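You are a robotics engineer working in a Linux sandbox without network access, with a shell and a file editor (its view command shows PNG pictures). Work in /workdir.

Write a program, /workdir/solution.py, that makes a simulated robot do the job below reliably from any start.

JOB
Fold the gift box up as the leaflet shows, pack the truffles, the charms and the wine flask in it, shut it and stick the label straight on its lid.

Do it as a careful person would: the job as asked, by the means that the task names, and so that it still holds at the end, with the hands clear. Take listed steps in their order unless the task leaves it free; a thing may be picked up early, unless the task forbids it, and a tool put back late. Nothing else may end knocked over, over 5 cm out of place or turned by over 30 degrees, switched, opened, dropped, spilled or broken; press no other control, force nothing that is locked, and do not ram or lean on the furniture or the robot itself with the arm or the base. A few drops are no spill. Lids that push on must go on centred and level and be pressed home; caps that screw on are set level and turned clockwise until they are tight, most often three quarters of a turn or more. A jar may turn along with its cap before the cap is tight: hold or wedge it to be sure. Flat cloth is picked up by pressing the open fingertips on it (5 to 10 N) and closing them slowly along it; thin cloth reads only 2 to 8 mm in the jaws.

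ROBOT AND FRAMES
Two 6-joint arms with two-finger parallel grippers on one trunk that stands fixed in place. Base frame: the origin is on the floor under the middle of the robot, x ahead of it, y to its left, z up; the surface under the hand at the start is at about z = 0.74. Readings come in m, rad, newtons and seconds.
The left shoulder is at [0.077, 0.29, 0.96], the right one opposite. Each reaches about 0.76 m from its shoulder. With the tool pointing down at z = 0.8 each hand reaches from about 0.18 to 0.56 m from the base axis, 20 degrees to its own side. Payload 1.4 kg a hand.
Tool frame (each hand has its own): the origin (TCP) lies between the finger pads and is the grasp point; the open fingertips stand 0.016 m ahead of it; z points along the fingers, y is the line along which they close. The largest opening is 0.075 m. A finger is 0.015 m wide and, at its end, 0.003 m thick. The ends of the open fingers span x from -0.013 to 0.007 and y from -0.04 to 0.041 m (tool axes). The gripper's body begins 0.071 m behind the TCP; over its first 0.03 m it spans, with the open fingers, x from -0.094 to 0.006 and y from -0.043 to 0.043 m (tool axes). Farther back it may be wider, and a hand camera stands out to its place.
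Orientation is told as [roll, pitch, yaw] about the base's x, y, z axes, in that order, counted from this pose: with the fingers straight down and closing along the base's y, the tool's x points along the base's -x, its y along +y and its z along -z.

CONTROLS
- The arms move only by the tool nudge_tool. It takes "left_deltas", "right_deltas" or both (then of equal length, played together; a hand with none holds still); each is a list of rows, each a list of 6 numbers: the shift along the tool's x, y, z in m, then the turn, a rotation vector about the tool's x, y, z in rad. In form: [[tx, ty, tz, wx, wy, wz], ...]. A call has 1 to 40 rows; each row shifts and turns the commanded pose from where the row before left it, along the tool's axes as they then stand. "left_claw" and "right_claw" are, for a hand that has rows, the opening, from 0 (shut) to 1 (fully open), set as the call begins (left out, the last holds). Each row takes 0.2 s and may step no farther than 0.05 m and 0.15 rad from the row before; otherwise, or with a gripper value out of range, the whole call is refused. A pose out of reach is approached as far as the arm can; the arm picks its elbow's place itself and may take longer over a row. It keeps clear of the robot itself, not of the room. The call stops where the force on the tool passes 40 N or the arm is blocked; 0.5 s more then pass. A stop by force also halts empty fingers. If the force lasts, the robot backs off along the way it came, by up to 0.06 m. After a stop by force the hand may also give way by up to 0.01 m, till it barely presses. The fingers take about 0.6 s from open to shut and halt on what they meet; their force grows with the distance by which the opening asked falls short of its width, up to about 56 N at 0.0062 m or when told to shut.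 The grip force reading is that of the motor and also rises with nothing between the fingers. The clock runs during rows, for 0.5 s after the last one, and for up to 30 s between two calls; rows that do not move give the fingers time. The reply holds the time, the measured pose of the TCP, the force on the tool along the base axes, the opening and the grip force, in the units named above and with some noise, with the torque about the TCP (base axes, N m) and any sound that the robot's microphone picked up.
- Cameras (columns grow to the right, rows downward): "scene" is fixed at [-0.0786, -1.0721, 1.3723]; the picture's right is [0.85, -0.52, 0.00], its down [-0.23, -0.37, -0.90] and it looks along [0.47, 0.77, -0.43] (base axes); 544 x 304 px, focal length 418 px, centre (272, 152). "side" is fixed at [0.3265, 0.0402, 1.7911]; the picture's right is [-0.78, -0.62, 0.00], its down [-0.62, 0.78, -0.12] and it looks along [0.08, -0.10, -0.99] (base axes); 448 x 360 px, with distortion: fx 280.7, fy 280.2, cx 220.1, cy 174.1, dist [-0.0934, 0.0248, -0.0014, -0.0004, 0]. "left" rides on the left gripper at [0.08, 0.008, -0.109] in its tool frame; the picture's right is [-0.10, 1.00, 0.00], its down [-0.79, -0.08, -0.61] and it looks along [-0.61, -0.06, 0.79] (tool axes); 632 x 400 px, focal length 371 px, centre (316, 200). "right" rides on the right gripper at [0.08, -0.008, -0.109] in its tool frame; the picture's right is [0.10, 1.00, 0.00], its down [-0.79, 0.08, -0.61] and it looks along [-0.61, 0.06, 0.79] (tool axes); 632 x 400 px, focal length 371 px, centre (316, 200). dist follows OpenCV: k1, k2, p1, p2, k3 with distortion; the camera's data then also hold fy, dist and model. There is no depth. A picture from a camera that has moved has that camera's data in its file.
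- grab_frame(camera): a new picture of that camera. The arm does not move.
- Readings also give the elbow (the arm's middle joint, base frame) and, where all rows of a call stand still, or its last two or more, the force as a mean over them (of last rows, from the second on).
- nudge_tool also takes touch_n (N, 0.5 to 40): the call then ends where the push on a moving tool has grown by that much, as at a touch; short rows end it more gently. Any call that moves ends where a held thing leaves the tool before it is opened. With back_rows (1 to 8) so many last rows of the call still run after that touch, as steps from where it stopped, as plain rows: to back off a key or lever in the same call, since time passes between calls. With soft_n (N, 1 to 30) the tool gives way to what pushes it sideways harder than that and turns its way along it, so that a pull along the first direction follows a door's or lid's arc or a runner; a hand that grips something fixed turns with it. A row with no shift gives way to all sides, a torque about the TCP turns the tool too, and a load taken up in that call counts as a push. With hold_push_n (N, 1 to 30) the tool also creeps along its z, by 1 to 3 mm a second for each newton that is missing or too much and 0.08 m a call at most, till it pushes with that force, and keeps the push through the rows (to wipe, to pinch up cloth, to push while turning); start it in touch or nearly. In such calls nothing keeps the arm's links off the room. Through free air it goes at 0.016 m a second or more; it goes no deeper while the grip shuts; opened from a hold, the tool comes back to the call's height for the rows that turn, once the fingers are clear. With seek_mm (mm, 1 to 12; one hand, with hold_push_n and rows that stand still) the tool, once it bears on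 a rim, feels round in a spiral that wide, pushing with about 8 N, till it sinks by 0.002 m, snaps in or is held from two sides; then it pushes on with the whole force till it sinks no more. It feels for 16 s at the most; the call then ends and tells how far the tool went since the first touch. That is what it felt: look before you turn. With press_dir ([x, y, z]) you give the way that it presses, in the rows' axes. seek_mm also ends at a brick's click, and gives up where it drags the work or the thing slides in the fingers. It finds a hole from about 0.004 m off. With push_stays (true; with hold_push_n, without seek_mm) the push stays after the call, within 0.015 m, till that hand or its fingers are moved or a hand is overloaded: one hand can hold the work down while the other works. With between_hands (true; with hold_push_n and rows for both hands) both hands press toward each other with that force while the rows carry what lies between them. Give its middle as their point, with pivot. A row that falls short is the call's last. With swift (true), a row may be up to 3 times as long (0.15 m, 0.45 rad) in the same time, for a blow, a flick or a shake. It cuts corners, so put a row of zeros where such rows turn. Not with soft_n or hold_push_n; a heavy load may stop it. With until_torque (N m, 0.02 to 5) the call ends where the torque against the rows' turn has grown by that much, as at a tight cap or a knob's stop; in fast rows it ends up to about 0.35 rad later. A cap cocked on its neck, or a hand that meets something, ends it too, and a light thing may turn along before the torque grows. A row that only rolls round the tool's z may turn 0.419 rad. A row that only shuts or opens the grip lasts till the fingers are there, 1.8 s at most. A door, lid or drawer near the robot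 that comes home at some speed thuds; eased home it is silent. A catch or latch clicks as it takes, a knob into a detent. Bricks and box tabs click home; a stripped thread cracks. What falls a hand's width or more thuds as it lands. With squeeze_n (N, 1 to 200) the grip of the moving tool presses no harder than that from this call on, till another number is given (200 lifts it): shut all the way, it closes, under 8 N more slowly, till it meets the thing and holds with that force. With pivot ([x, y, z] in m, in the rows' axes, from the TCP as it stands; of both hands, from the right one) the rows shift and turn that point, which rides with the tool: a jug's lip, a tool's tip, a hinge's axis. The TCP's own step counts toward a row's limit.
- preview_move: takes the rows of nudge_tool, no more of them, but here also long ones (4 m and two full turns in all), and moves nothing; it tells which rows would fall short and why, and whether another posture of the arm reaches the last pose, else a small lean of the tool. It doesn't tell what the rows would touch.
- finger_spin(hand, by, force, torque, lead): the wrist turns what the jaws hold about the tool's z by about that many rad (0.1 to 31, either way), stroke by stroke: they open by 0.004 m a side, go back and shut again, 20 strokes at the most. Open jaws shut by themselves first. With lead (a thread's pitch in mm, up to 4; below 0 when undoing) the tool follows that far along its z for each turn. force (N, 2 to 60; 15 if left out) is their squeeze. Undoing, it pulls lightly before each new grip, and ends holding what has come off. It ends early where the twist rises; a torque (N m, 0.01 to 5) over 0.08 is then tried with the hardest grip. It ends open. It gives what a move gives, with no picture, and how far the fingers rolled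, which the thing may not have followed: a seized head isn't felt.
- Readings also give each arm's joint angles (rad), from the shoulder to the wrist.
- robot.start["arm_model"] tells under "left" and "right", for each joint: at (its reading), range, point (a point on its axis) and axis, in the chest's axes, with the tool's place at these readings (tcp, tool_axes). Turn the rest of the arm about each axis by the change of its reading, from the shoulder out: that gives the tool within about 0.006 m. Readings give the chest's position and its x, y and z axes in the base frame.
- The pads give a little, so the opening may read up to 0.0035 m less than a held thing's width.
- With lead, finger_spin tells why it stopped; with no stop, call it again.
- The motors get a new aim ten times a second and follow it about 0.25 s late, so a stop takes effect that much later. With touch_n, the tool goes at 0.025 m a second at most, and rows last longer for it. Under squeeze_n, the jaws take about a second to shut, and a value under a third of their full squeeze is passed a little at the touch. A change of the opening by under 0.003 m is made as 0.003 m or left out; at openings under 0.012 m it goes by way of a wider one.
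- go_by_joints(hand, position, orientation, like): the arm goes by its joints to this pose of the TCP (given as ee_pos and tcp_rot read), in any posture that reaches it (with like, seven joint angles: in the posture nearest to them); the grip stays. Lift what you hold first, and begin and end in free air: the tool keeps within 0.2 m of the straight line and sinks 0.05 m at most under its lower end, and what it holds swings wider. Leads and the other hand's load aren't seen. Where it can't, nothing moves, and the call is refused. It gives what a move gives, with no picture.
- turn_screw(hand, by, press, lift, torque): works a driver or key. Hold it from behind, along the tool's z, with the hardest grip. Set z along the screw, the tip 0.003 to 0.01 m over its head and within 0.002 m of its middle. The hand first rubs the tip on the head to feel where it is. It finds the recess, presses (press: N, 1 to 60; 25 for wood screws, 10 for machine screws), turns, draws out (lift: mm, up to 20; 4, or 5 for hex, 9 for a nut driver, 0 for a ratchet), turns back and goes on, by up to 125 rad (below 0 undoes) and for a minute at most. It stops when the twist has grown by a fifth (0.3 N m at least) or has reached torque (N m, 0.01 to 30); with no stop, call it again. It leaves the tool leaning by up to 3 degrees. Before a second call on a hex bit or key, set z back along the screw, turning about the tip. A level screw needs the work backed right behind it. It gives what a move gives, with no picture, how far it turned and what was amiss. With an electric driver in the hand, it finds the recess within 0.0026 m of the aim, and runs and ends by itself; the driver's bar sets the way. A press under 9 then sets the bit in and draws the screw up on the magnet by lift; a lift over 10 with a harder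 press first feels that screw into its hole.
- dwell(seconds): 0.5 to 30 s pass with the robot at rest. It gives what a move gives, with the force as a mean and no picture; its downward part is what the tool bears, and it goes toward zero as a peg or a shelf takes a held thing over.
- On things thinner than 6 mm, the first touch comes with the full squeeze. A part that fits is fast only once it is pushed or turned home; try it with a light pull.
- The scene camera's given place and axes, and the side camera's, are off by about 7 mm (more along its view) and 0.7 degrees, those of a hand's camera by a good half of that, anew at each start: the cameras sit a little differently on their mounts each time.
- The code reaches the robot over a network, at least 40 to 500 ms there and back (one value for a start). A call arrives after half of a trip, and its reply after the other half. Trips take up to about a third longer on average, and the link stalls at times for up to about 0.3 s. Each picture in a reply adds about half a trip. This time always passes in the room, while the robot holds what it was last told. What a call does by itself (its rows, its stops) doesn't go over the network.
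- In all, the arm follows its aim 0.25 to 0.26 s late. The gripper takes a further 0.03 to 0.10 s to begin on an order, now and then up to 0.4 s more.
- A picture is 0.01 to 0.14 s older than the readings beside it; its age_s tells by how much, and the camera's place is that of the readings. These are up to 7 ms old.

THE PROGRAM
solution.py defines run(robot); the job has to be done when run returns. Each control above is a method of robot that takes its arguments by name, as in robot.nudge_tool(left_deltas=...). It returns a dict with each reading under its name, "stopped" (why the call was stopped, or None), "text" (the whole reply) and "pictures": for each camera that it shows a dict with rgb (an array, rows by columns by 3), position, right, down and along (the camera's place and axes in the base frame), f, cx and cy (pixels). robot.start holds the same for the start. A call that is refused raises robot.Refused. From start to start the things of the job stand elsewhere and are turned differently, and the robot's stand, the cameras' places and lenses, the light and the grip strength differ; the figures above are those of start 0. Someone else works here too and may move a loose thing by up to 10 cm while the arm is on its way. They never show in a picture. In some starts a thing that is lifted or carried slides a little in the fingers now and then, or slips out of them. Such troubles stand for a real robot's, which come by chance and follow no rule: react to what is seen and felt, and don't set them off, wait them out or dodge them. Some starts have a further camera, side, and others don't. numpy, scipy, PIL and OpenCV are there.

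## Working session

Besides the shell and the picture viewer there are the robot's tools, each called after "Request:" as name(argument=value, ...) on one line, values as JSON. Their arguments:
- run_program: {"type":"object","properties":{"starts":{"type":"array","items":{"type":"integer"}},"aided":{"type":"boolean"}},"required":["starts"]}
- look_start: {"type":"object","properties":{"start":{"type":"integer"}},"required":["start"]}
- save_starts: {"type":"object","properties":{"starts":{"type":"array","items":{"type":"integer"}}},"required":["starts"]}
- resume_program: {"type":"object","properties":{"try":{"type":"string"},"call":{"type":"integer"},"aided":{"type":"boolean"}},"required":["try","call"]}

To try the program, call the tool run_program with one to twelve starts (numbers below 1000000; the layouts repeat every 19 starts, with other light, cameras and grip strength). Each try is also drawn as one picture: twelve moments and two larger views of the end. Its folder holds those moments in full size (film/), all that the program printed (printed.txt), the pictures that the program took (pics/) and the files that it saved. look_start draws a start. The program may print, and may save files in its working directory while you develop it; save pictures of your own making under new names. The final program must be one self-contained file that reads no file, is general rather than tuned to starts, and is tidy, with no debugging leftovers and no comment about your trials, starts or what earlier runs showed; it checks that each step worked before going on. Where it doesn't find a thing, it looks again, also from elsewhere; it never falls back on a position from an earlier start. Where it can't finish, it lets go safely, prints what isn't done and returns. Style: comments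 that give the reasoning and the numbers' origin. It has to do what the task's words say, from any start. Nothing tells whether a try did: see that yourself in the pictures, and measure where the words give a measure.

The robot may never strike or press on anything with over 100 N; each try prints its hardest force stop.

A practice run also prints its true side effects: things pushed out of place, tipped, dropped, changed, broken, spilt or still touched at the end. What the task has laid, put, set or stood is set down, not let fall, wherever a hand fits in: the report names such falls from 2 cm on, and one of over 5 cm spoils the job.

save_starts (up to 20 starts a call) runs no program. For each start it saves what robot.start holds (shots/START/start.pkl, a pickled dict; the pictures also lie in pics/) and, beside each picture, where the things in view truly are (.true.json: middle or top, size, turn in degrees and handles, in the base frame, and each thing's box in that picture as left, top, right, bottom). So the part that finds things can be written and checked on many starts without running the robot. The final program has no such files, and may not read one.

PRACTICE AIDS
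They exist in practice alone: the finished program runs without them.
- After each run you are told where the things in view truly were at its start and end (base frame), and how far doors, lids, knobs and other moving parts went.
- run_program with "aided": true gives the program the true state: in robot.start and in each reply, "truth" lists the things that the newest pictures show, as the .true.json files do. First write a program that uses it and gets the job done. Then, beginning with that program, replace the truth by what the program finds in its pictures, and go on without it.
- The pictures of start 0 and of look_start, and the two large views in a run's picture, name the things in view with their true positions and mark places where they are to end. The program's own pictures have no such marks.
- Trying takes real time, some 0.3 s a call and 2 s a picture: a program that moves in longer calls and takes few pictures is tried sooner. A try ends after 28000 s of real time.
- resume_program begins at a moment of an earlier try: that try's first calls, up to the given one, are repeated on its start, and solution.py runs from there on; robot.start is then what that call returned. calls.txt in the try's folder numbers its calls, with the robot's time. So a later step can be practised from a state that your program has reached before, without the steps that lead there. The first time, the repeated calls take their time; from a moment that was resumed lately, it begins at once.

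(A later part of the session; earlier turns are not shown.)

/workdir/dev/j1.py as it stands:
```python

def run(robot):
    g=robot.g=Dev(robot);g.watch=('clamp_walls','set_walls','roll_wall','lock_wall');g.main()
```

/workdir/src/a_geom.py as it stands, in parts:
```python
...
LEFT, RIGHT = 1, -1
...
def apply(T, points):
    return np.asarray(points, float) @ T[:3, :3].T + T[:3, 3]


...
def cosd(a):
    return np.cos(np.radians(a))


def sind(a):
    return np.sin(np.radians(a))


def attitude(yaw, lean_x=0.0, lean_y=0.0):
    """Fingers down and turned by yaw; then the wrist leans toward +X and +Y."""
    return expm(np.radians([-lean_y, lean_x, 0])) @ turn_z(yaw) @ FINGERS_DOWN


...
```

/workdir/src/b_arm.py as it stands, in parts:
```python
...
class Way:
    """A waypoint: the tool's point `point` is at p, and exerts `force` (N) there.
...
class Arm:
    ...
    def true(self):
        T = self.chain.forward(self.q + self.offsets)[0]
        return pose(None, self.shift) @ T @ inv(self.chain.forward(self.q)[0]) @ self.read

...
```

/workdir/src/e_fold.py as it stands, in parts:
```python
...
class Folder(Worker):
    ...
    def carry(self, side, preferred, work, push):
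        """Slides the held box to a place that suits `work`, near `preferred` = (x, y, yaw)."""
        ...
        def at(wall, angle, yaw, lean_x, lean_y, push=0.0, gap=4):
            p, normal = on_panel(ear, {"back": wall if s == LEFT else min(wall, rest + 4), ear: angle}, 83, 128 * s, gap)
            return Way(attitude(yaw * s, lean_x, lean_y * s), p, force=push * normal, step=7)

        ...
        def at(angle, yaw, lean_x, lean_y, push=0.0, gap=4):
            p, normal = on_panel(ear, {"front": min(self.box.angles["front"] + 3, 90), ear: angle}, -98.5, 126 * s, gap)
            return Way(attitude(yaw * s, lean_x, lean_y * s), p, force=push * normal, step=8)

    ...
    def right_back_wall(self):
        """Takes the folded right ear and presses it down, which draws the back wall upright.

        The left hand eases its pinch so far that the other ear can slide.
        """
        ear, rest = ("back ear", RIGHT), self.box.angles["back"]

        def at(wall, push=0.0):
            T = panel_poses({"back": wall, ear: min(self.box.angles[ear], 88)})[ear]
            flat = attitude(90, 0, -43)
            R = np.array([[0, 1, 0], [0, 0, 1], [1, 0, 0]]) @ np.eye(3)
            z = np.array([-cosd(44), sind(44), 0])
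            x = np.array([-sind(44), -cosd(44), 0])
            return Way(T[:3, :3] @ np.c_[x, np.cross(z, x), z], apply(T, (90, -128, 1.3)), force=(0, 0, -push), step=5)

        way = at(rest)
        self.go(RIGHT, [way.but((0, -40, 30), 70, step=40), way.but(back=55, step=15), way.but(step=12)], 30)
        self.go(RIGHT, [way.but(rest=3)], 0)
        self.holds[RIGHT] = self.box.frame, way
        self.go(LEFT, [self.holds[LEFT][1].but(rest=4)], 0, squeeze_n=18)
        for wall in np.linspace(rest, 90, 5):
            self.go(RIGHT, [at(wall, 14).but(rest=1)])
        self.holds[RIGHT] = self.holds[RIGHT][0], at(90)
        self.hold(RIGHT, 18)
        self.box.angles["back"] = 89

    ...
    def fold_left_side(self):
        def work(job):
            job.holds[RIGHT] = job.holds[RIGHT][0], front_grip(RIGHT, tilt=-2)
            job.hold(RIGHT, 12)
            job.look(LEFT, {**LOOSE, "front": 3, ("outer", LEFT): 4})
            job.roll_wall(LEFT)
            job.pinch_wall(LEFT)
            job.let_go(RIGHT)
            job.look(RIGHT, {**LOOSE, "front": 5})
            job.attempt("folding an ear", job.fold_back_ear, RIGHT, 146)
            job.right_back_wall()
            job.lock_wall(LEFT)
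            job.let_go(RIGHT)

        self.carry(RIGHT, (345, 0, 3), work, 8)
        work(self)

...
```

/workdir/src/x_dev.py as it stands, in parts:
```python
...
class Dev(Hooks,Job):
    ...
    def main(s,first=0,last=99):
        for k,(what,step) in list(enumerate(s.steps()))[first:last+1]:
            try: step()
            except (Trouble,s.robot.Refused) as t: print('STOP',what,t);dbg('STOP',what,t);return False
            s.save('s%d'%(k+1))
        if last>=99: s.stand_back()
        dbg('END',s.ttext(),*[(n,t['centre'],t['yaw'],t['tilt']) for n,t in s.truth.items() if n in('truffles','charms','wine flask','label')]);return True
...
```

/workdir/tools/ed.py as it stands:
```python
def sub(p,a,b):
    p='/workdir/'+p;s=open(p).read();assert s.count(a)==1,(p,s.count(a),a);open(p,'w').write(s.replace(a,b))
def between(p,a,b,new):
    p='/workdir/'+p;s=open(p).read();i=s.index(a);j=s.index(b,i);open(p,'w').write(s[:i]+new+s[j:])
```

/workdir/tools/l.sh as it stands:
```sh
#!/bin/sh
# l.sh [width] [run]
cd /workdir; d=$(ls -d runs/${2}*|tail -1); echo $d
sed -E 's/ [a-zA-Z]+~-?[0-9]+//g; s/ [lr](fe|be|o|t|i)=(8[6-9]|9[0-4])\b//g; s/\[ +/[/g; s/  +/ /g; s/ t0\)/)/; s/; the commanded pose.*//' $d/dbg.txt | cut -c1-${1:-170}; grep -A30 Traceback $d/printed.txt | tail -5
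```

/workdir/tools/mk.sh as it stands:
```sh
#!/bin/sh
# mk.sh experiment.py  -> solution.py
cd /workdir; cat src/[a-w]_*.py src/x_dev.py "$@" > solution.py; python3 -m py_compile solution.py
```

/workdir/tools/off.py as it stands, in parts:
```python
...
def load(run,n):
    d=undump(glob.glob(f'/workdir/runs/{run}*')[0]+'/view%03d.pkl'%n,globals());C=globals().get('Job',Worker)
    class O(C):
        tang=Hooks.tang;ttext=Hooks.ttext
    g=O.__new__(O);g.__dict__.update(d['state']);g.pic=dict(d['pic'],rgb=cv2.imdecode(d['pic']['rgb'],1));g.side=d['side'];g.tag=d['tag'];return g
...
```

```bash
cd /workdir && cat v/t32.py; cat tools/chk.py | head -80; tools/l.sh 170 087 | tail -30
```

```text
import sys;sys.path.insert(0,'/workdir/tools');import chk
from off import *
d=pickle.load(open('shots/7/start.pkl','rb'));A={s:Arm(s,d) for s in NAME};ear='back ear',-1
def way(wall,ea,lean,U,V):
    T=panel_poses({'back':wall,ear:ea})[ear];z=np.array([-cosd(lean),sind(lean),0]);x=np.array([-sind(lean),-cosd(lean),0])
    return Way(T[:3,:3]@np.c_[x,np.cross(z,x),z],apply(T,(U,-V,1.3)),(0,0,0),force=(0,0,-15))
for lean,U,V,ea in((44,90,128,84),(38,90,130,84),(50,90,128,84),(44,90,128,75)):
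  for wall in(62,68,80,90):
    w=way(wall,ea,lean,U,V);an={'back':wall,ear:ea,'front':87};PP=panel_poses(an);P=apply(w.pose(),chk.handpts(3)[::2])
    o={chk.nm(n):chk.pdist(n,PP[n],P).min() for n in(('wing',-1),'lid','back','front',('front ear',-1))};o['tab']=P[:,2].min()
    B=planar(345,0,3);o['short']=A[-1].shortfall([w,w.but(back=60)],B,4,30);o['s330']=A[-1].shortfall([w],planar(325,0,0),4,30)
    o['arms']=chk.ctld(chk.ctl(1,B@wall_grip(1).but((0,0,28)).pose()),chk.ctl(-1,B@w.pose()))
    print(lean,ea,wall,w.p,w.R[:,0],*['%s %.0f'%kv for kv in o.items()])
import sys,pickle;sys.path.insert(0,'/workdir/src')
from a_geom import *
from scipy.spatial import ConvexHull,cKDTree
np.set_printoptions(precision=1,floatmode='fixed',suppress=True,linewidth=170)
_m=pickle.load(open('/workdir/v/state7.pkl','rb'))['model'];CH={s:Chain(_m[NAME[s]],pose(None,(0,0,960))) for s in(1,-1)}
def hullpts(V,step=4):
    V=np.array(V,float);H=ConvexHull(V);o=[]
    for t in V[H.simplices]:
        n=int(max(np.linalg.norm(t-np.roll(t,1,0),axis=1))/step)+1
        o+=[t[0]+(t[1]-t[0])*i/n+(t[2]-t[0])*j/n for i in range(n+1) for j in range(n+1-i)]
    o=np.array(o);return o[np.unique((o/step*1.5).round(),axis=0,return_index=True)[1]]
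def boxp(x,y,z): return [(a,b,c) for a in x for b in y for c in z]
SEC=[(16,-6,3),(0,-19,6),(-10,-28,11),(-21,-37,17),(-41,-63,25),(-54,-92,25)]
FING=np.vstack([hullpts([(x,y,z) for z,xs,t in SEC[i:i+2] for x in(xs,5.5) for y in(0,t if x>0 or z>-5 else t*.6)],2.5) for i in range(5)])
BODY=np.vstack([hullpts(boxp((-92,6),(-50,50),(-55,-80)),5),hullpts(boxp((-94,6),(-43,43),(-71,-101)),5),
  hullpts([(-44+30*cosd(a),30*sind(a),z) for a in range(0,360,30) for z in(-80,-200)],6),hullpts(boxp((64,96),(-24,24),(-93,-127)),5),hullpts(boxp((0,70),(-15,15),(-105,-125)),6)])
def handpts(w): return np.vstack([FING+[0,w/2,0],(FING+[0,w/2,0])*[1,-1,1],BODY])
def armpts(s,T,B):
    q,e=CH[s].inverse(B@T,CH[s].at);P=apply(inv(B),CH[s].forward(q)[2]);return q,e,np.vstack([np.linspace(P[2],P[3],14),np.linspace(P[3],apply(T,(-44,0,-170)),5)])
def bulge(s,T,B,q):
    _,J,P=CH[s].forward(q);u=J[3:,4];c=apply(B@T,(-44,0,-186));u=u*np.sign(u@(P[4]-c)) if np.linalg.norm(P[4]-c)>25 else u;a=J[3:,3];b=np.cross(u,a)
    return apply(inv(B),[c+u*l+31*(a*cosd(t)+b*sind(t)) for l in range(0,80,13) for t in range(0,360,20)])
_t=np.linspace(0,1,8)[:,None];_G=np.arange(56)//8;_X=[60,0,-18,10,33,63,7,56,-104,-42,-42,-52,92,-126,45,42,35,34,20,69,9]
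def ctl(s,T):
    """spheres of the controller's self-collision model, T in base frame"""
    x=_X;q,e=CH[s].inverse(T,CH[s].at);_,J,P=CH[s].forward(q);A=J[3:].T;c=apply(T,(-44,0,-170));u=P[4]-apply(T,(-44,0,-166));u/=np.linalg.norm(u);f=P[3]-P[2];f/=np.linalg.norm(f);n=np.cross(f,A[3]);n*=np.sign(n[2])
    S=[(P[2]+n*x[0],P[3]+n*x[1]-f*x[2]),(P[3]-A[3]*x[3],P[3]+A[3]*x[3]),(P[3]+u*x[4],c+u*x[5]),(c-u*x[6],c+u*x[7]),(c,apply(T,(-44,0,x[8]))),(apply(T,(x[9],0,x[11])),apply(T,(x[10],0,x[11]))),(apply(T,(x[12],0,x[13])),)*2]
    return np.vstack([a+(b-a)*_t for a,b in S]),np.repeat(x[14:21],8),e,np.degrees(np.minimum(q-CH[s].range[:,0],CH[s].range[:,1]-q))
def ctld(a,b): return (np.linalg.norm(a[0][:,None]-b[0],axis=2)-a[1][:,None]-b[1]+np.where((_G[:,None]>=5)&(_G>=5),1e3,0)).min()
def shelf(W): return np.hypot(np.maximum(W[:,0]-120,0),np.maximum(W[:,2]-870,0)).min()-48
def pdist(name,T,P):
    L=apply(inv(T),P);O=np.array(PANELS[name][3],float);A=O[None];D=np.roll(O,-1,0)[None]-A;R=L[:,None,:2]-A
    t=np.clip((R*D).sum(2)/(D*D).sum(2),0,1);d=np.linalg.norm(R-t[...,None]*D,axis=2).min(1)
    c=D[...,0]*R[...,1]-D[...,1]*R[...,0];ins=(c>=0).all(1)|(c<=0).all(1)
    return np.hypot(np.where(ins,0,d),L[:,2]-1)
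_pp=panel_poses
def panel_poses(a): return {k:a.get('root',np.eye(4))@v for k,v in _pp(a).items()}
def flipT(th):
    R=expm([0,np.radians(th),0]);p=np.array([56.5,0,1]);return pose(R,p-R@p)
def nm(n): return n if isinstance(n,str) else n[0].replace(' ear','E')+'LR'[n[1]<0]
def tool(R,p,pt=TIP): return pose(R,p)@pose(None,-np.array(pt,float))
def check(ang,hands,B=None,lim=12,skip=18):
    """hands={s:(T,width)}; prints near things. points within `skip` of the tip plane are reported separately"""
    B=planar(340,0,0) if B is None else B;PP=panel_poses(ang);o=[];C={}
    for s,(T,w) in hands.items():
        H=handpts(w);P=apply(T,H);far=H[:,2]<16-skip;q,e,A=armpts(s,T,B);r=[];U=bulge(s,T,B,q);H=np.vstack([H,apply(inv(T),U)]);P=np.vstack([P,U]);far=H[:,2]<16-skip;C[s]=(P,A)
        mg=np.degrees(np.minimum(q-CH[s].range[:,0],CH[s].range[:,1]-q))
        if e>1 or mg.min()<6: r.append('REACH e%.0f j%d:%.0f'%(e,mg.argmin()+1,mg.min()))
        if P[far,2].min()<lim-4: r.append('table:%.0f'%P[far,2].min())
        sh=shelf(apply(B,P))
        if sh<10: r.append('shelf:%.0f'%sh)
        for n in PANELS:
            d=pdist(n,PP[n],P);da=pdist(n,PP[n],A).min()-38;k=np.where(far,d,99).argmin()
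            if d[k]<lim: r.append('%s:%.0f@%d,%d,%d'%(nm(n),d[k],*H[k]))
            elif d.min()<lim/2: r.append('(%s:%.0f)'%(nm(n),d.min()))
            if da<lim: r.append('%s:arm%.0f'%(nm(n),da))
        o.append('LR'[s<0]+' '+' '.join(r))
    if len(C)==2:
        d=cKDTree(C[1][0]).query(C[-1][0])[0].min();d=min(d,cKDTree(C[1][1]).query(C[-1][1])[0].min()-76,*[cKDTree(C[s][0]).query(C[-s][1])[0].min()-38 for s in C]);o.append('hands:%.0f ctl:%.0f'%(d,ctld(*[ctl(s,B@hands[s][0]) for s in C])))
    return ' | '.join(o)
def draw(scenes,out='/workdir/v/a.png',views=((0,0),(90,0),(0,90)),sc=.62,cols=None):
    rows=[]
    for ang,hands in scenes:
        ims=[];PP=panel_poses(ang)
        for az,el in views:
            V=np.array([[sind(az),-cosd(az),0],[-cosd(az)*sind(el),-sind(az)*sind(el),-cosd(el)]]);im=np.full((250,330,3),255,'u1');c=np.array([165,125+95*cosd(el)])
            f=lambda P:(np.asarray(P)@V.T*sc+c).astype('i4')
            for s,(T,w) in hands.items():
                for u in f(apply(T,handpts(w))[::2]):
                    if 0<=u[0]<330 and 0<=u[1]<250: im[u[1],u[0]]=(200,80,0) if s>0 else(0,150,0)
            for n in PANELS: cv2.polylines(im,[f(apply(PP[n],[(*p,1) for p in PANELS[n][3]]))],True,(0,0,220),1,cv2.LINE_AA)
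            ims.append(im)
        rows.append(np.hstack(ims))
    cv2.imwrite(out,np.vstack(rows))
 c137 L [-65 56 44]>[-67 56 44] F[-1 3 13] w2 | F=78 lbe=73 lfe=83 lo=27 rfe=80 box(342 1 y4)
 c138 R [-21 -97 63]>[-20 -98 58] F[3 -1 11] w75 | B=89 F=79 lbe=71 lfe=83 lo=13 rfe=81 box(342 1 y4)
 c139 L [-65 56 44]>[-65 55 45] F[-1 2 1] w2 | B=88 F=79 lbe=71 lfe=83 lo=13 rfe=81 box(342 1 y4)
 c140 L [-75 84 95]>[-74 83 95] F[-1 0 -3] w27 | B=80 F=90 lfe=83 lo=23 lt=3 rfe=78 box(327 1 y6)
 c141 L [-30 150 145]>[-31 152 145] F[-1 0 -1] w75 | B=80 rfe=78 box(327 1 y6)
 look L v46 q0.98 e(-1.7 -0.9 y-0.2) lbe+5 lfe-3 sh [0.8 3.9 -1.1]
 c144 L [-56 56 45]>[-56 57 46] F[0 2 0] w28 | B=80 F=90 lbe=71 lfe=84 lo=23 rfe=78 box(327 1 y6)
 c145 L [-56 56 45]>[-56 57 46] F[2 0 0] w2 | B=80 F=91 lbe=71 lfe=84 lo=23 rfe=78 box(327 1 y6)
 c146 L [-56 56 45]>[-57 58 44] F[0 1 14] w2 | B=80 F=91 lbe=71 lfe=84 lo=23 rfe=78 box(327 1 y6)
 c147 R [-22 -97 75]>[-22 -101 63] F[2 0 -6] w75 | B=88 F=92 lbe=70 lfe=84 lo=13 rfe=77 rw=-2 box(327 0 y6 t2)
 c148 L [-69 56 43]>[-70 57 43] F[-3 4 16] w2 | B=86 F=77 lbe=71 lfe=83 lo=19 rfe=77 box(327 0 y6 t4)
 c149 R [-28 -97 63]>[-26 -97 62] F[3 -2 14] w75 | B=90 F=76 lbe=70 lfe=83 lo=7 rfe=79 box(327 0 y6 t3)
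 c150 L [-69 56 43]>[-69 56 44] F[-3 5 6] w2 | B=90 F=76 lbe=70 lfe=83 lo=7 rfe=79 box(327 0 y6 t3)
 c151 L [-84 85 95]>[-84 84 96] F[0 0 -1] w27 | B=80 F=91 lbe=70 lfe=83 lo=18 rfe=75 box(305 -1 y7)
 c152 L [-30 150 145]>[-30 151 145] F[-1 1 0] w75 | B=80 rfe=75 box(305 -1 y7)
 look L v48 q0.99 e(-1.7 -0.0 y-0.1) rfe+4 lbe+6 lfe-3 sh [1.0 5.1 -2.4]
 c155 L [-55 56 45]>[-55 57 45] F[1 -1 0] w27 | B=80 F=91 lbe=70 lfe=84 lo=18 rfe=75 box(305 -1 y7)
 c156 L [-55 56 45]>[-55 57 45] F[0 0 1] w2 | B=80 F=91 lbe=70 lfe=84 lo=18 rfe=75 box(305 -1 y7)
 c157 L [-55 56 45]>[-55 59 44] F[-1 2 12] w2 | B=80 F=91 lbe=70 lfe=84 lo=18 rfe=75 box(305 -1 y7)
 c158 R [-30 -97 75]>[-27 -101 63] F[3 -2 -6] w75 | B=91 F=92 lbe=70 lfe=84 lo=6 rfe=72 rw=-5 box(304 -1 y6 t2)
 !! left hand out of reach, approached as far as the arm can: row 3 (row 3: the arm would meet the robot's body; short by 0.005 m and 0.052 rad)
 c159 L [-73 56 42]>[-67 58 43] F[-5 5 22] w2 | F=80 lbe=70 lfe=83 lo=7 rfe=72 box(304 -1 y6 t3)
 c160 R [-36 -97 63]>[-30 -98 62] F[4 -2 12] w75 | F=80 lbe=69 lfe=83 rfe=73 box(304 -2 y6 t2)
 c161 L [-73 56 42]>[-64 58 44] F[-4 7 9] w2 | F=80 lbe=69 lfe=83 rfe=73 box(304 -2 y6 t2)
 c162 L [-94 86 95]>[-76 86 100] F[1 0 -2] w27 | B=84 F=91 lbe=69 lfe=83 lo=12 rfe=69 ro=2 box(285 0 y8 t2)
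 c163 L [-30 150 145]>[-5 152 140] F[-1 1 0] w75 | B=84 lbe=69 rfe=69 ro=2 box(285 0 y8 t2)
 settle off 27.5
 look L v50 q0.98 e(-2.0 -1.5 y-0.6) lo+4 rfe+9 lbe+7 lfe-3 sh [1.0 4.6 -7.5]
348 c123 clamp_walls TROUBLE the front and back walls can't be held upright | box(285 0 y8 t2)
STOP folding the left side wall the front and back walls can't be held upright
```

```bash
cd /workdir && PYTHONPATH=tools python3 - <<'E'
from ed import *
p='src/e_fold.py'
between(p,"            flat = attitude(90, 0, -43)","\n        way = at(rest)","""            z, x = np.array([-cosd(50), sind(50), 0]), np.array([-sind(50), -cosd(50), 0])
            return Way(T[:3, :3] @ np.c_[x, np.cross(z, x), z], apply(T, (90, -128, 1.3)), (0, 0, 0),
                       (0, 0, -push), 5)
""")
sub(p,"self.carry(RIGHT, (345, 0, 3), work, 8)","self.carry(RIGHT, (330, 0, 2), work, 8)")
E
sed -n '/def right_back_wall/,/def lock_wall/p' src/e_fold.py; cat tools/ed.py
cat > dev/j3.py <<'E'

def run(robot):
    g=robot.g=Dev(robot,'087_start7/s3',104);g.watch=('roll_wall','lock_wall','pinch_wall','right_back_wall')
    g.main(3,4)
E
tools/mk.sh dev/j1.py; time python3 tools/fake.py 7 | tail -15; tools/mk.sh dev/j3.py
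```

```text
    def right_back_wall(self):
        """Takes the folded right ear and presses it down, which draws the back wall upright.

        The left hand eases its pinch so far that the other ear can slide.
        """
        ear, rest = ("back ear", RIGHT), self.box.angles["back"]

        def at(wall, push=0.0):
            T = panel_poses({"back": wall, ear: min(self.box.angles[ear], 88)})[ear]
            z, x = np.array([-cosd(50), sind(50), 0]), np.array([-sind(50), -cosd(50), 0])
            return Way(T[:3, :3] @ np.c_[x, np.cross(z, x), z], apply(T, (90, -128, 1.3)), (0, 0, 0),
                       (0, 0, -push), 5)

        way = at(rest)
        self.go(RIGHT, [way.but((0, -40, 30), 70, step=40), way.but(back=55, step=15), way.but(step=12)], 30)
        self.go(RIGHT, [way.but(rest=3)], 0)
        self.holds[RIGHT] = self.box.frame, way
        self.go(LEFT, [self.holds[LEFT][1].but(rest=4)], 0, squeeze_n=18)
        for wall in np.linspace(rest, 90, 5):
            self.go(RIGHT, [at(wall, 14).but(rest=1)])
        self.holds[RIGHT] = self.holds[RIGHT][0], at(90)
        self.hold(RIGHT, 18)
        self.box.angles["back"] = 89

    def lock_wall(self, s):
def sub(p,a,b):
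    p='/workdir/'+p;s=open(p).read();assert s.count(a)==1,(p,s.count(a),a);open(p,'w').write(s.replace(a,b))
def between(p,a,b,new):
    p='/workdir/'+p;s=open(p).read();i=s.index(a);j=s.index(b,i);open(p,'w').write(s[:i]+new+s[j:])
7 t=632 311,-19,0 332,-18,-1 370,22,10 330,68,0 358,1,27 342,7,10 ([0.0, 0.0], 52, 0, 1) 
     reachR-9@withdraw:819
real	0m31.031s
user	0m30.924s
sys	0m0.085s
```

Request:
resume_program(try="087_start7", call=104, aided=true)

```text
start 7: the program ran to its end; ended at 313 s after 37 calls; force stops 1, the hardest at 45 N; side effects: gift box right back ear is still touched; gift box left side is still touched; gift box left inner is still touched; picture: runs/088_start7/film.png
truly, at the start (base frame, m): gift box middle [0.383, 0.024, 0.741], turned -70.0 degrees; truffles middle [0.388, 0.352, 0.753], turned 74.0 degrees; gift box inside top [0.387, 0.026, 0.743], turned -70.0 degrees; charms middle [0.47, 0.328, 0.753], turned 74.0 degrees; wine flask middle [0.307, 0.376, 0.755], turned 164.0 degrees; label middle [0.395, -0.358, 0.815], turned -105.0 degrees; gift box left inner wall middle [0.313, 0.218, 0.741], turned to 0.0 degrees (shut 90.0, open 0.0); gift box left wall top middle [0.326, 0.182, 0.741], turned to 0.0 degrees (shut 90.0, open 0.0); gift box left outer wall middle [0.339, 0.146, 0.741], turned to -0.0 degrees (shut 90.0, open 0.0); gift box front wall middle [0.297, -0.007, 0.741], turned to 0.0 degrees (shut 90.0, open 0.0); gift box right front ear middle [0.338, -0.115, 0.741], turned to -0.0 degrees (shut 90.0, open 0.0); gift box left back ear middle [0.429, 0.164, 0.741], turned to 0.0 degrees (shut 90.0, open 0.0); gift box left front ear middle [0.259, 0.101, 0.741], turned to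 -0.0 degrees (shut 90.0, open 0.0); gift tray middle [0.388, 0.352, 0.746], turned 74.0 degrees; gift box right outer wall middle [0.428, -0.097, 0.741], turned to -0.0 degrees (shut 90.0, open 0.0); gift box left lid wing middle [0.517, 0.189, 0.741], turned to 0.0 degrees (shut 90.0, open 0.0)
truly, at the end (base frame, m): gift box middle [0.363, -0.003, 0.742], turned -81.0 degrees; truffles middle [0.388, 0.352, 0.753], turned 74.0 degrees; gift box inside top [0.367, -0.002, 0.744], turned -81.0 degrees; charms middle [0.47, 0.328, 0.753], turned 74.0 degrees; wine flask middle [0.307, 0.376, 0.755], turned 164.0 degrees; label middle [0.395, -0.358, 0.815], turned -105.0 degrees; gift box right back ear middle [0.422, -0.088, 0.784], turned to 82.8 degrees (shut 90.0, open 0.0); gift box left front ear middle [0.308, 0.079, 0.781], turned to 89.3 degrees (shut 90.0, open 0.0); gift box left inner wall middle [0.351, 0.067, 0.79], turned to 111.1 degrees (shut 90.0, open 0.0); gift box left wall top middle [0.347, 0.088, 0.816], turned to 36.1 degrees (shut 90.0, open 0.0); gift box left outer wall middle [0.347, 0.089, 0.778], turned to 89.3 degrees (shut 90.0, open 0.0); gift box right outer wall middle [0.384, -0.13, 0.742], turned to 0.1 degrees (shut 90.0, open 0.0); gift box left back ear middle [0.393, 0.093, 0.784], turned to 89.2 degrees (shut 90.0, open 0.0); gift box right wall top middle [0.39, -0.169, 0.742], turned to 0.3 degrees (shut 90.0, open 0.0); gift box front wall middle [0.299, -0.014, 0.776], turned to 76.1 degrees (shut 90.0, open 0.0); gift box right front ear middle [0.318, -0.127, 0.775], turned to 0.7 degrees (shut 90.0, open 0.0)
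truly, parts that move: gift box left inner wall turns from 90 (shut) to 0 (open) degrees: 0 at the start, 0 to 117.8 on the way, 111.1 at the end; gift box left wall top turns from 90 (shut) to 0 (open) degrees: 0 at the start, 0 to 54.4 on the way, 36.1 at the end; gift box left outer wall turns from 90 (shut) to 0 (open) degrees: -0 at the start, -0.4 to 90 on the way, 89.3 at the end; gift box front wall turns from 90 (shut) to 0 (open) degrees: 0 at the start, -53.4 to 90.1 on the way, 76.1 at the end; gift box right front ear turns from 90 (shut) to 0 (open) degrees: -0 at the start, -0 to 0.9 on the way, 0.7 at the end; gift box left back ear turns from 90 (shut) to 0 (open) degrees: 0 at the start, 0 to 128.4 on the way, 89.2 at the end; gift box left front ear turns from 90 (shut) to 0 (open) degrees: -0 at the start, -0 to 145.2 on the way, 89.3 at the end; gift box right outer wall turns from 90 (shut) to 0 (open) degrees: -0 at the start, -3.9 to 2.3 on the way, 0.1 at the end
STOP folding the left side wall stopped in row 5 (left hand): the force on the tool passed its limit at 45 N (the readings are from after the stop); the commanded pose is now the measured one
```

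```bash
cd /workdir && tools/l.sh 170
```

```text
runs/088_start7
236 c104 carry R | B=68 F=90 lfe=85 lt=4 box(364 -3 y10)
 look L v38 q0.97 e(-3.3 -0.1 y0.3) lbe-7 lfe-3 L-11 sh [-2.1 2.2 -2.7]
 c110 L [-36 214 45]>[-37 214 46] F[-2 -1 0] w0 | B=68 F=88 lfe=83 lo=38 lt=4 box(364 -3 y10)
 c111 L [-36 86 122]>[-37 87 123] F[1 0 -1] w0 | F=88 lbe=82 li=4 lo=72 lt=6 box(364 -3 y10)
 c112 L [-36 84 122]>[-37 86 122] F[1 0 1] w75 | F=88 li=4 lt=7 box(364 -3 y10)
 c113 L [-36 42 48]>[-38 48 46] F[0 0 4] w75 | F=88 li=77 lt=54 box(364 -3 y10)
254 c109 roll_wall L | F=88 li=77 lt=54 box(364 -3 y10)
 c114 L [-26 68 38]>[-28 66 40] F[0 0 1] w55 | B=68 F=88 li=77 lt=53 box(364 -3 y10)
 c115 L [-26 75 38]>[-27 73 40] F[0 -2 2] w40 | B=68 F=88 lt=48 box(364 -3 y10)
 c116 L [-26 82 38]>[-28 78 40] F[-2 1 4] w28 | B=68 F=88 li=108 lt=42 box(364 -3 y10)
 c117 L [-26 88 38]>[-27 82 40] F[1 -1 1] w22 | B=68 F=88 li=116 lt=41 box(364 -3 y10)
 c118 L [-26 90 38]>[-26 83 39] F[0 -3 9] w21 | B=68 F=88 li=115 lt=42 box(364 -3 y10)
261 c113 pinch_wall L | B=68 F=88 li=115 lt=42 box(364 -3 y10)
 look R v40 q0.97 e(-3.1 -0.9 y0.2) li-28 lt+45 L-11 sh [-0.5 2.2 -1.9]
 look R v42 q0.97 e(-2.9 0.5 y-0.7) li-27 lt+44 L-11 rbe+6 sh [-0.3 0.1 -1.0]
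292 c123 fold_back_ear R | box(363 -2 y10)
 c131 R [34 -96 46]>[34 -95 46] F[-3 -1 2] w30 | F=79 li=117 lt=46 rbe=79 box(363 -2 y10)
 c132 R [34 -96 46]>[35 -96 46] F[0 0 0] w2 | F=79 li=117 lt=46 rbe=81 box(363 -2 y10)
 c133 L [-26 90 38]>[-27 83 42] F[-1 -1 8] w23 | F=78 li=111 lt=43 rbe=81 box(363 -2 y10)
 c134 R [34 -96 46]>[33 -97 43] F[-3 -2 20] w2 | F=78 li=111 lt=42 rbe=80 box(363 -2 y10)
 c135 R [30 -96 44]>[31 -95 41] F[1 -1 18] w2 | F=77 li=111 lt=41 rbe=81 box(363 -2 y10)
 c136 R [26 -96 41]>[30 -94 40] F[5 1 10] w2 | F=77 li=111 lt=41 rbe=81 box(363 -2 y10)
 c137 R [22 -96 38]>[27 -94 38] F[3 -2 14] w2 | F=76 li=109 lt=39 rbe=82 box(363 -2 y9)
 c138 R [19 -96 34]>[25 -94 36] F[8 0 9] w2 | F=76 li=109 lt=38 rbe=82 box(362 -3 y9)
 c139 R [19 -96 34]>[24 -94 35] F[6 0 13] w2 | F=76 li=110 lt=37 rbe=82 box(362 -3 y9)
310 c130 right_back_wall | F=76 li=110 lt=37 rbe=82 box(362 -3 y9)
 c140 L [-26 90 38]>[-28 81 43] F[1 0 9] w27 | F=76 li=112 lt=36 rbe=82 box(362 -3 y9)
 !! stopped in row 5 (left hand): the force on the tool passed its limit at 45 N (the readings are from after the stop)
 c141 L [-30 79 42]>[-30 79 42] F[1 0 12] w28 | F=76 li=111 lt=36 rbe=83 box(363 -3 y9 t1)
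313 c139 lock_wall L TROUBLE stopped in row 5 (left hand): the force on the tool passed its limit at 45 N (the readings are from after the stop)
STOP folding the left side wall stopped in row 5 (left hand): the force on the tool passed its limit at 45 N (the readings are from after the stop)
```

```bash
cd /workdir && sed -n 1,400p runs/088_start7/dbg.txt | grep -E "c13[1-9]|c14" | cut -c1-200 | head -14; ls runs/088_start7 runs/088_start7/film runs/088_start7/pics | head -80; sed -n 1,200p dev/steps.py | head -150
```

```text
      c131 R [ 34 -96  46]>[ 34 -95  46] F[-3 -1  2] w30 | B~68 F=79 L~11 lbe=89 lfe=90 li=117 lo=90 lt=46 rbe=79 box(363 -2 y10 t0)
      c132 R [ 34 -96  46]>[ 35 -96  46] F[0 0 0] w2 | B~68 F=79 L~11 lbe=89 lfe=90 li=117 lo=90 lt=46 rbe=81 box(363 -2 y10 t0)
      c133 L [-26  90  38]>[-27  83  42] F[-1 -1  8] w23 | B~68 F=78 L~11 lbe=89 lfe=90 li=111 lo=90 lt=43 rbe=81 box(363 -2 y10 t0)
      c134 R [ 34 -96  46]>[ 33 -97  43] F[-3 -2 20] w2 | B~68 F=78 L~11 lbe=89 lfe=90 li=111 lo=90 lt=42 rbe=80 box(363 -2 y10 t0)
      c135 R [ 30 -96  44]>[ 31 -95  41] F[ 1 -1 18] w2 | B~68 F=77 L~11 lbe=89 lfe=90 li=111 lo=90 lt=41 rbe=81 box(363 -2 y10 t0)
      c136 R [ 26 -96  41]>[ 30 -94  40] F[ 5  1 10] w2 | B~68 F=77 L~11 lbe=89 lfe=90 li=111 lo=90 lt=41 rbe=81 box(363 -2 y10 t0)
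      c137 R [ 22 -96  38]>[ 27 -94  38] F[ 3 -2 14] w2 | B~68 F=76 L~11 lbe=89 lfe=89 li=109 lo=89 lt=39 rbe=82 box(363 -2 y9 t0)
      c138 R [ 19 -96  34]>[ 25 -94  36] F[8 0 9] w2 | B~68 F=76 L~11 lbe=89 lfe=89 li=109 lo=89 lt=38 rbe=82 box(362 -3 y9 t0)
      c139 R [ 19 -96  34]>[ 24 -94  35] F[ 6  0 13] w2 | B~68 F=76 L~11 lbe=89 lfe=89 li=110 lo=89 lt=37 rbe=82 box(362 -3 y9 t0)
      c140 L [-26  90  38]>[-28  81  43] F[1 0 9] w27 | B~68 F=76 L~11 lbe=89 lfe=89 li=112 lo=89 lt=36 rbe=82 box(362 -3 y9 t0)
      c141 L [-30  79  42]>[-30  79  42] F[ 1  0 12] w28 | B~68 F=76 L~11 lbe=89 lfe=89 li=111 lo=89 lt=36 rbe=83 box(363 -3 y9 t1)
313 c139 lock_wall L TROUBLE stopped in row 5 (left hand): the force on the tool passed its limit at 45 N (the readings are from after the stop); the commanded pose is now the measured one | B~68 F=76
runs/088_start7:
c104.pkl
c109.pkl
c113.pkl
c123.pkl
c130.pkl
c139.pkl
calls.txt
dbg.txt
film
film.png
pics
printed.txt
solution.py
view038.pkl
view039.pkl
view040.pkl
view041.pkl
view042.pkl
view043.pkl

runs/088_start7/film:
00_69s.png
01_82s.png
02_101s.png
03_115s.png
04_139s.png
05_161s.png
06_191s.png
07_213s.png
08_240s.png
09_268s.png
10_293s.png
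11_313s.png

runs/088_start7/pics:
134_scene.json
134_scene.png
138_left.json
138_left.png
139_scene.json
139_scene.png
154_right.json
154_right.png
155_scene.json
155_scene.png
162_right.json
162_right.png
163_scene.json
163_scene.png
GY=62

def lift_front(g,s,N=9,F=21):
    H=attitude(s*50,11,-s*37);hc=lowest(H);hp=(-3,s*12,1.5);w=40;pad=(0,-s*w/2,16);Y=s*48
    R=attitude(-90*s,-4,0)
    g.go('',{-s:[Way(H,(0,-s*70,120),hc),Way(H,(*hp[:2],20),hc)],s:[Way(R,(-136,Y+s*80,150),pad),Way(R,(-136,Y,20),pad)]},None,opening={-s:0,s:w})
    g.touch(-s,H,hp[:2],1.5,hc);g.rebox()
    g.go(None,{s:[Way(R,(-135,Y,15),pad)],-s:[Way(H,hp,hc,force=(0,0,-F))]},None)
    g.touch(s,R,(-135,Y),0,pad,7)
    g.go('sl',s,[Way(R,(-135,Y,0),pad,(0,0,-4)),Way(R,(-125,Y,0),pad,(3,0,-4),step=4,rest=1)])
    g.go('in',{s:[Way(R,(-127.5,Y,0),pad,(N*k,0,-3)) for k in(.5,.67,.84,1)],-s:[Way(H,hp,hc,force=(-.65*N*k,0,-F)) for k in(.4,.6,.8,1)]},None)
    def at(th,z,lean,N,up=0): return Way(attitude(-90*s,-lean,0),(-56.5-71*cosd(th)+(71*sind(th)-z)*np.tan(np.radians(lean)),Y,z),pad,(N,0,up))
    g.go('up',s,[at(th,71*sind(th),4+th/3,N,min(th/4,2)) for th in(3,6,9,12,15,18,21,24,27)])
    g.go('back',{s:[at(27,33,15,4),at(24,32,16,0),Way(attitude(-90*s,-17,0),(-134,Y,25),pad),Way(attitude(-90*s,-17,0),(-134,Y,4),pad,step=9)],-s:[Way(H,hp,hc,force=(-k,0,-17)) for k in(3,0,0,0)]},None)
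    g.touch(s,attitude(-90*s,-17,0),(-133,Y),0,pad,6)
    g.go('in2',{s:[at(4,1,17,k) for k in(1,3,5,6)],-s:[Way(H,hp,hc,force=(-k,0,-17)) for k in(1,2,3,4)]},None)
    g.go('up',s,[at(th,71*sind(th)-4,17,6,2) for th in(8,12,17,22,27)])
    g.go('up',{s:[at(th,71*sind(th)-d,18,n,1) for th,d,n in((33,4,5.5),(40,5,5),(47,8,4),(54,13,3.5),(62,22,3))],-s:[Way(H,hp,hc,force=(-k,0,-17)) for k in(4,3,3,2,2)]},None)
    G=grasp(s,-18);p=(-56.5-28*cosd(72),s*GY,28*sind(72))
    g.go('fork',{s:[Way(G,p,step=8,rest=1)],-s:[Way(H,hp,hc,force=(0,0,-12))]},None,opening={s:20})
    g.go('grip',s,[Way(G,p,rest=3)],opening=0)
    g.go('',-s,[Way(H,(10,-s*70,100),hc)])
    if g.ang['F']<50: raise Abort
def grasp(s,lam): return expm([0,np.radians(lam),0])@attitude(-90*s,0,s*30)
def carry(g,s,B):
    g.B=B
    def at(lam,z): return Way(grasp(s,lam),(-56.5+28*sind(lam),s*GY,z+28*cosd(lam)),step=15,rest=2)
    g.go('carry',s,[at(-15,3)]);g.go('down',s,[at(-5,0)]);g.snap();g.rebox()
def flip(g,s,top=143,dw=6):
    H=attitude(s*90,20,-s*40);hc=lowest(H);hp=(112,-s*82,1.5);Y=s*GY
    g.go('',-s,[Way(H,(117,-s*130,90),hc),Way(H,(*hp[:2],15),hc)]);g.touch(-s,H,hp[:2],1.5,hc)
    g.go('hold',-s,[Way(H,hp,hc,(0,0,-19))])
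    def at(th,Fr=0,Ft=0):
        lam=min(th/3-5,8);u=np.array([-cosd(th),0,sind(th)]);t=np.array([sind(th),0,cosd(th)])
        return Way(grasp(s,lam),np.array([56.5,Y,1])+113*u+27*np.array([sind(lam),0,cosd(lam)]),force=Ft*t-Fr*u,step=12)
    for ths in((5,10,15,20,25,30),(36,42,48,54,60,66),(72,78,84,90,96,102)): g.go('f%d'%ths[-1],s,[at(th,min(th/10,10),3) for th in ths])
    g.go('off',-s,[Way(H,(150,-s*140,70),hc)]);g.go('off',-s,[Way(attitude(s*45,-10,-s*20),(130,-s*270,190),hc)])
    for ths in((110,116,122),(128,134,top)): g.go('f%d'%ths[-1],s,[at(th,10 if th<120 else 7,3) for th in ths])
    g.call("dwell",seconds=dw)
    g.snap()
    for ths in((130,120,110,100,90),(80,70,60,50,40,30,20,10,0)): g.go('b%d'%ths[-1],s,[at(th,3 if th>60 else 0,-1) for th in ths])
    g.snap()
def over_front(g,s,Y=48):
    def at(lam,F=0): return Way(grasp(s,lam),(-56.5+28*sind(lam),s*Y,1+28*cosd(lam)),force=(0,0,-F),step=10)
    g.go('ov',s,[at(0,4),at(30,5),at(46,5)]);g.go('ov',s,[at(20,5),at(0,10)])
def back_ear(g,h,top=138,locked=False):
    def at(ph,wall,yaw,lx,ly,gap=4,F=0,r=26):
        T=panel_poses({'back':87 if locked else wall,('back ear',h):ph})['back ear',h];return Way(attitude(h*yaw,lx,h*ly),apply(T,(56.5+r,h*128,-gap)),force=F*T[:3,2],step=8)
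    w=at(0,55,10,0,49,16)
    g.go('',h,[Way(w.R,w.p+[0,h*70,70]),w],opening=0)
    for a in((0,70,10,0,49,4,1),(0,90,10,0,49,4,2),(30,90,25,-5,47,4,3),(60,90,42,-12,43,4,2),(90,90,55,-17,40,4,2),(115,88,60,-20,40,4,2),(top,84,60,-22,40,4,2)): g.go('be%d'%a[0] if a[0] in(90,top) else None,h,at(*a))
    g.call('dwell',seconds=4)
    w=at(90,85,55,-17,40,12);g.go('',h,[w,Way(w.R,w.p+[-10,h*70,70],step=20)]);g.snap()
def front_ear(g,h,top=144):
    def at(ph,yaw,lx,ly,gap=4,F=0):
        T=panel_poses({'front':90,('front ear',h):ph})['front ear',h];return Way(attitude(h*yaw,lx,h*ly),apply(T,(-56.5-42,h*126,-gap)),force=F*T[:3,2],step=8)
    w=at(0,-70,-10,25,15)
    g.go('',h,[Way(w.R,w.p+[0,h*50,90]),w],opening=0)
    for a in((0,-70,-10,25,4,2),(22,-65,-12,25,4,3),(45,-60,-14,25,4,3),(68,-55,-12,27,4,2),(90,-50,-10,30,4,2),(115,-50,-8,33,4,2),(top,-50,-8,38,4,2)): g.go('fe%d'%a[0] if a[0]==top else None,h,at(*a))
    g.call('dwell',seconds=4);w=at(85,-50,-10,30,12);g.go('',h,[at(110,-50,-8,33),w,Way(w.R,w.p+[0,h*50,80],step=20)]);g.snap()
def hold(s,th=0,F=10,Y=62,side=0):
    lam=0;return Way(grasp(s,lam),(56.5-113*cosd(th),s*Y,28+113*sind(th)),force=(0,side,-F),step=15)

def side_raise(g,h,X=-15,top=78,second=False):
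    s=-h;w=65;pad=(0,h*w/2,16)
    def at(th,r,ly,F=0): return Way(attitude(0,0,h*ly),(X,h*(93.4+r*cosd(th)+1.5*sind(th)),1.5+r*sind(th)-1.5*cosd(th)),pad,F*np.array([0,-h*sind(th),cosd(th)]),step=12)
    R=attitude(0,0,h*48);c=np.array([0,s*93,0]);Q=expm([np.radians(h*4.5),0,0]);up=hold(s,8,0).within(pose(Q,c-Q@c))
    low=[hold(s,2,0),hold(s,0,12)]
    if second: Q=expm([np.radians(h*5),0,0]);up=wall_hold(s,0,1).within(pose(Q,c-Q@c));low=[wall_hold(s,0),wall_hold(s,8)]
    g.go('tilt',{s:[up],h:[Way(R,(X,h*255,90),pad)]},None,opening={h:w})
    g.go('under',h,[Way(R,(X,h*253,10),pad),Way(R,(X,h*220,10),pad,step=8)])
    g.go('lower',{s:low,h:[at(7,125,48),at(12,122,48,.5)]},None)
    for a in((20,112,48,1),(30,102,48,2),(45,97,45,2),(60,95,38,2),(top,95,30,2)): g.go('o%d'%a[0],h,at(*a))
    g.call('dwell',seconds=3)
    g.go('out',h,[at(55,97,40),at(35,105,48),at(25,135,48),at(22,165,48),at(45,200,40)])
def hold2(h,F=8,dz=0): return Way(attitude(-90*h,0,h*28),(-56.5,h*56,45+dz),force=(0,0,-F),step=15)
def handover(g,h):
    s=-h;w=hold2(h,0);up=-w.R[:,2]
    g.go('',h,[Way(w.R,w.p+[0,h*40,110]),Way(w.R,w.p+up*50),w],opening=26)
    g.go('grip',h,[Way(w.R,w.p,rest=3)],opening=0)
    a=hold(s,0,0);g.go('rel',s,[Way(a.R,a.p,rest=2)],opening=24);g.go('',s,[Way(a.R,a.p+[0,s*15,60]),Way(a.R,a.p+[0,s*100,90])])

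def double(g,s,F=16):
    R=attitude(90*s,0,s*63);pt=(-13.7,s*39,6.8)
    def at(X,z,Y=97,f=(0,0,0),step=15,rest=0): return Way(R,(X,s*Y,z),pt,f,step,rest)
    g.go('',s,[at(20,190,150,step=40),at(58,190,112,step=40)],opening=75)
    g.go('in',s,[at(55,130,110),at(42,74,100)]);g.go('push',s,[at(0,72),at(-22,72,f=(-1.5,0,0),step=8)])
    g.go('land',s,[at(-22,62,f=(-2,0,-3),step=3),at(-22,62,f=(-4,0,-F),step=3,rest=2)])
def side_roll2(g,h,X=-36,lx=-7):
    def up(th,r,ly,F=0): return Way(attitude(0,lx,h*ly),(X,h*(93.4+r*cosd(th)+5*sind(th)),1.5+r*sind(th)-5*cosd(th)),force=F*np.array([0,-h*sind(th),cosd(th)]),step=12)
    g.go('',h,[up(45,200,40),up(20,170,40),up(22,128,40)],opening=0)
    g.go('o',h,[up(*a) for a in((45,126,40,1),(60,124,36,1.5),(75,122,28,1.5),(90,120,22,2))])
    w=75;tip=(0,-h*(w/2+1.5),16)
    def at(ps,r,ly,F=0,pt=tip):
        n=np.array([0,-h*sind(ps),cosd(ps)]);return Way(attitude(0,lx,h*ly),np.array([X,h*(90+r*cosd(ps)),72+r*sind(ps)])-3*n,pt,F*n,step=10)
    a=at(100,50,20,2);g.go('sh',h,[Way(a.R,a.p+[0,h*2,0],tip)]);g.go('open',h,[Way(a.R,a.p,tip,rest=2)],opening=w)
    for a in((110,45,20,3),(130,42,18,3),(150,42,15,3),(170,42,12,3),(190,48,8,3),(210,54,4,3)): g.go('i%d'%a[0],h,at(*a))

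def lock(g,h,X=-24):
    R=attitude(0,-7,0)
    for wd in(55,40,25): g.go('p%d'%wd,h,[Way(R,(X,h*(min(95-wd/2,90)),38),rest=1)],opening=wd)
    g.go('sq',h,[Way(R,(X,h*88,38),rest=3)],opening=0)
    g.go('sq',h,[Way(R,(X,h*90,38),rest=3)],opening=0,squeeze_n=18)
    g.go('dn',h,[Way(R,(X,h*90,10),force=(0,0,-20),step=4,rest=1)])
    g.go('hold',h,[wall_hold(h,0)],opening=0,squeeze_n=200)
def wall_hold(h,F=6,dz=0,X=-24): return Way(attitude(0,-7,0),(X,h*90,10+dz),force=(0,0,-F),step=15,rest=2)
def dhold(s,z,F,X=-22,fx=-4,Y=97,step=3): return Way(attitude(90*s,0,s*63),(X,s*Y,z),(-13.7,s*39,6.8),(fx,0,-F),step)
def seat(g,h):
    R=attitude(-90*h,-5,0)
    g.go('',h,[Way(R,(-5,h*87,100)),Way(R,(-5,h*87,80),rest=1)],opening=50)
    g.go('seat',h,[Way(R,(-5,h*87,75),force=(0,0,-14),step=3,rest=2)]);g.go('',h,[Way(R,(-5,h*87,110))])
LIDB=89
def wing_grip(s,ph,lam=50,back=0,F=0,u=192,v=120,lid=0):
    T=panel_poses({'back':LIDB,'lid':lid,('wing',s):ph})['wing',s];z=np.array([-cosd(lam),-s*sind(lam),0]);x=np.array([-sind(lam),s*cosd(lam),0])
    return Way(T[:3,:3]@np.c_[x,np.cross(z,x),z],apply(T,np.array([u,s*v,1])-back*z),force=(0,0,-F),step=20)
def wing_at(h,ph,yaw,lx,ly,gap=4,F=0):
    T=panel_poses({'back':LIDB,('wing',h):ph})['wing',h];return Way(attitude(h*yaw,lx,h*ly),apply(T,(192,h*130,-gap)),force=F*T[:3,2],step=9)
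WING=((0,10,0,45,4,1),(30,25,-7,43,4,3),(60,42,-15,40,4,3),(90,55,-24,36,4,3),(120,60,-32,34,4,3),(148,60,-38,34,4,3))
def tuck_at(h,t,lx,gap=4,F=0):
    T=panel_poses({'back':LIDB,'tuck':t})['tuck'];return Way(attitude(0,lx,h*20),apply(T,(237+46,h*20,-gap)),force=F*T[:3,2],step=9)
TUCK=((0,-12,6,1),(25,-15,5,4),(50,-18,4,4),(80,-22,3,4),(110,-28,4,4),(146,-35,5,4))
def unhold(g,h):
    w=wall_hold(h,0);g.go('op',h,[w],opening=26);g.go('',h,[Way(w.R,w.p+[0,0,90])])
def thing(g,n):
    for c in(None,'scene','left','right'):
        if c: g.snap(c)
        for t in g.truth:
            if t['name']==n: return t
def pack(g):
    h=1;top=3
    for n,H in(('truffles',17),('charms',16),('wine flask',20)):
      for k in range(3):
        t=thing(g,n);yaw=(t['yaw']-(90 if n=='wine flask' else 0))%180-90;box=g.B;g.B=planar(t['centre'][0]*1e3,t['centre'][1]*1e3,yaw)
        R=attitude(-90);via=Way(R,(-15,200,110)).within(inv(g.B)@box);g.go('',h,[via,Way(R,(0,0,110)),Way(R,(0,0,50),rest=1)],opening=72);g.snap('left')
        g.go('at',h,[Way(R,(0,0,8),step=12,rest=1)]);g.go('grip',h,[Way(R,(0,0,8),rest=5)],opening=0,squeeze_n=30)
        g.go('lift',h,[Way(R,(0,0,20),step=6),Way(R,(0,0,105),step=25)]);g.B=box
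        if g.arm[h].width<30: continue
        g.go('',h,[Way(R,(-15,200,105),step=30),Way(R,(0,60,105),step=30),Way(R,(2,14,100),step=30,rest=1),Way(R,(2,14,top+12),step=20)]);g.go('set',h,[Way(R,(2,14,top+3),force=(0,0,-4),step=4,rest=1)])
        g.go('op',h,[Way(R,(2,14,top+4),rest=2)],opening=57,squeeze_n=200);g.go('out',h,[Way(R,(2,14,100),step=20)]);top+=H;dbg(thing(g,n));break
def wing_hold(g,s,ph0,ph):
    w=wing_grip(s,ph0,back=60);g.go('',s,[Way(w.R,w.p+[0,s*10,30]),w,wing_grip(s,ph0)],opening=44)
    w=wing_grip(s,ph0);w.rest=3;g.go('grip',s,[w],opening=0);g.go('hold',s,[wing_grip(s,ph,F=6)])
def wing_leave(g,s,ph):
    w=wing_grip(s,ph);w.rest=2;g.go('',s,[wing_grip(s,ph)]);g.go('op',s,[w],opening=30);g.go('',s,[wing_grip(s,ph,back=70)])
def wing(g,h):
    w=wing_at(h,*WING[0][:4],16);g.go('',h,[Way(w.R,w.p+[-20,h*75,60]),Way(w.R,w.p+[0,h*45,35]),w],opening=0)
    for a in WING: g.go('w%d'%a[0],h,wing_at(h,*a))
    g.call('dwell',seconds=3);w=wing_at(h,85,55,-24,36,14);g.go('',h,[wing_at(h,*WING[4][:4]),w,Way(w.R,w.p+[-20,h*50,40],step=20)])
def tuck(g,h):
    w=tuck_at(h,0,-12,16);g.go('',h,[Way(w.R,w.p+[-40,h*90,30]),Way(w.R,w.p+[0,h*20,32]),w],opening=0)
```

```bash
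cd /workdir && grep -h "B=1[2-9][0-9]" runs/08[5-7]*/dbg.txt runs/03[89]*/dbg.txt runs/04[0-6]*/dbg.txt | cut -c1-190 | tail -22; grep -ho "[lr][fb]e=1[4-9][0-9]\|[lr]w=1[4-9][0-9]\|F=1[3-9][0-9]" runs/*/dbg.txt | sort | uniq -c; tail -12 runs/088_start7/calls.txt | cut -c1-200; python3 - <<'E'
import json,glob
t=json.load(open(glob.glob('/workdir/shots/7/pics/*scene.true.json')[0]))
t=t if isinstance(t,list) else t[list(t)[0]]
for x in t:
    if 'back wall' in x['name'] or x['name']=='gift box': print(x)
E
```

```text
      c71 R [154 -62  91]>[147 -65  95] F[ 4  0 19] w2 | B=140 F=-50 L=9 ro=-4 box(409 -22 y0 t149)
f140 R [138.6 -47.5 100.6] F[-2 -2 10] w2 B=137 F=-38 box(403 3 780 y0 t137)
f143 R [138.5 -47.5  98.7] F[ 0 -2 13] w2 B=138 F=-38 box(402 3 780 y0 t138) ro=-3
f143 R [139.3 -47.5  98.8] F[ 0 -1 13] w2 B=138 F=-38 box(403 3 780 y0 t138) ro=-3
      2 F=134
      1 F=135
      4 F=137
      2 F=138
      1 lfe=142
      1 lw=147
      1 rbe=157
      1 rfe=144
      1 rfe=149
      1 rw=155
130 292.8 s grab_frame
131 298.2 s nudge_tool
132 300.1 s nudge_tool
133 301.8 s nudge_tool
134 303.6 s nudge_tool
135 304.7 s nudge_tool
136 305.8 s nudge_tool
137 307.4 s nudge_tool
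138 308.5 s nudge_tool
139 309.6 s nudge_tool
140 311.0 s nudge_tool
141 312.7 s nudge_toolTraceback (most recent call last):
  File "<stdin>", line 4, in <module>
TypeError: 'float' object is not iterable
```

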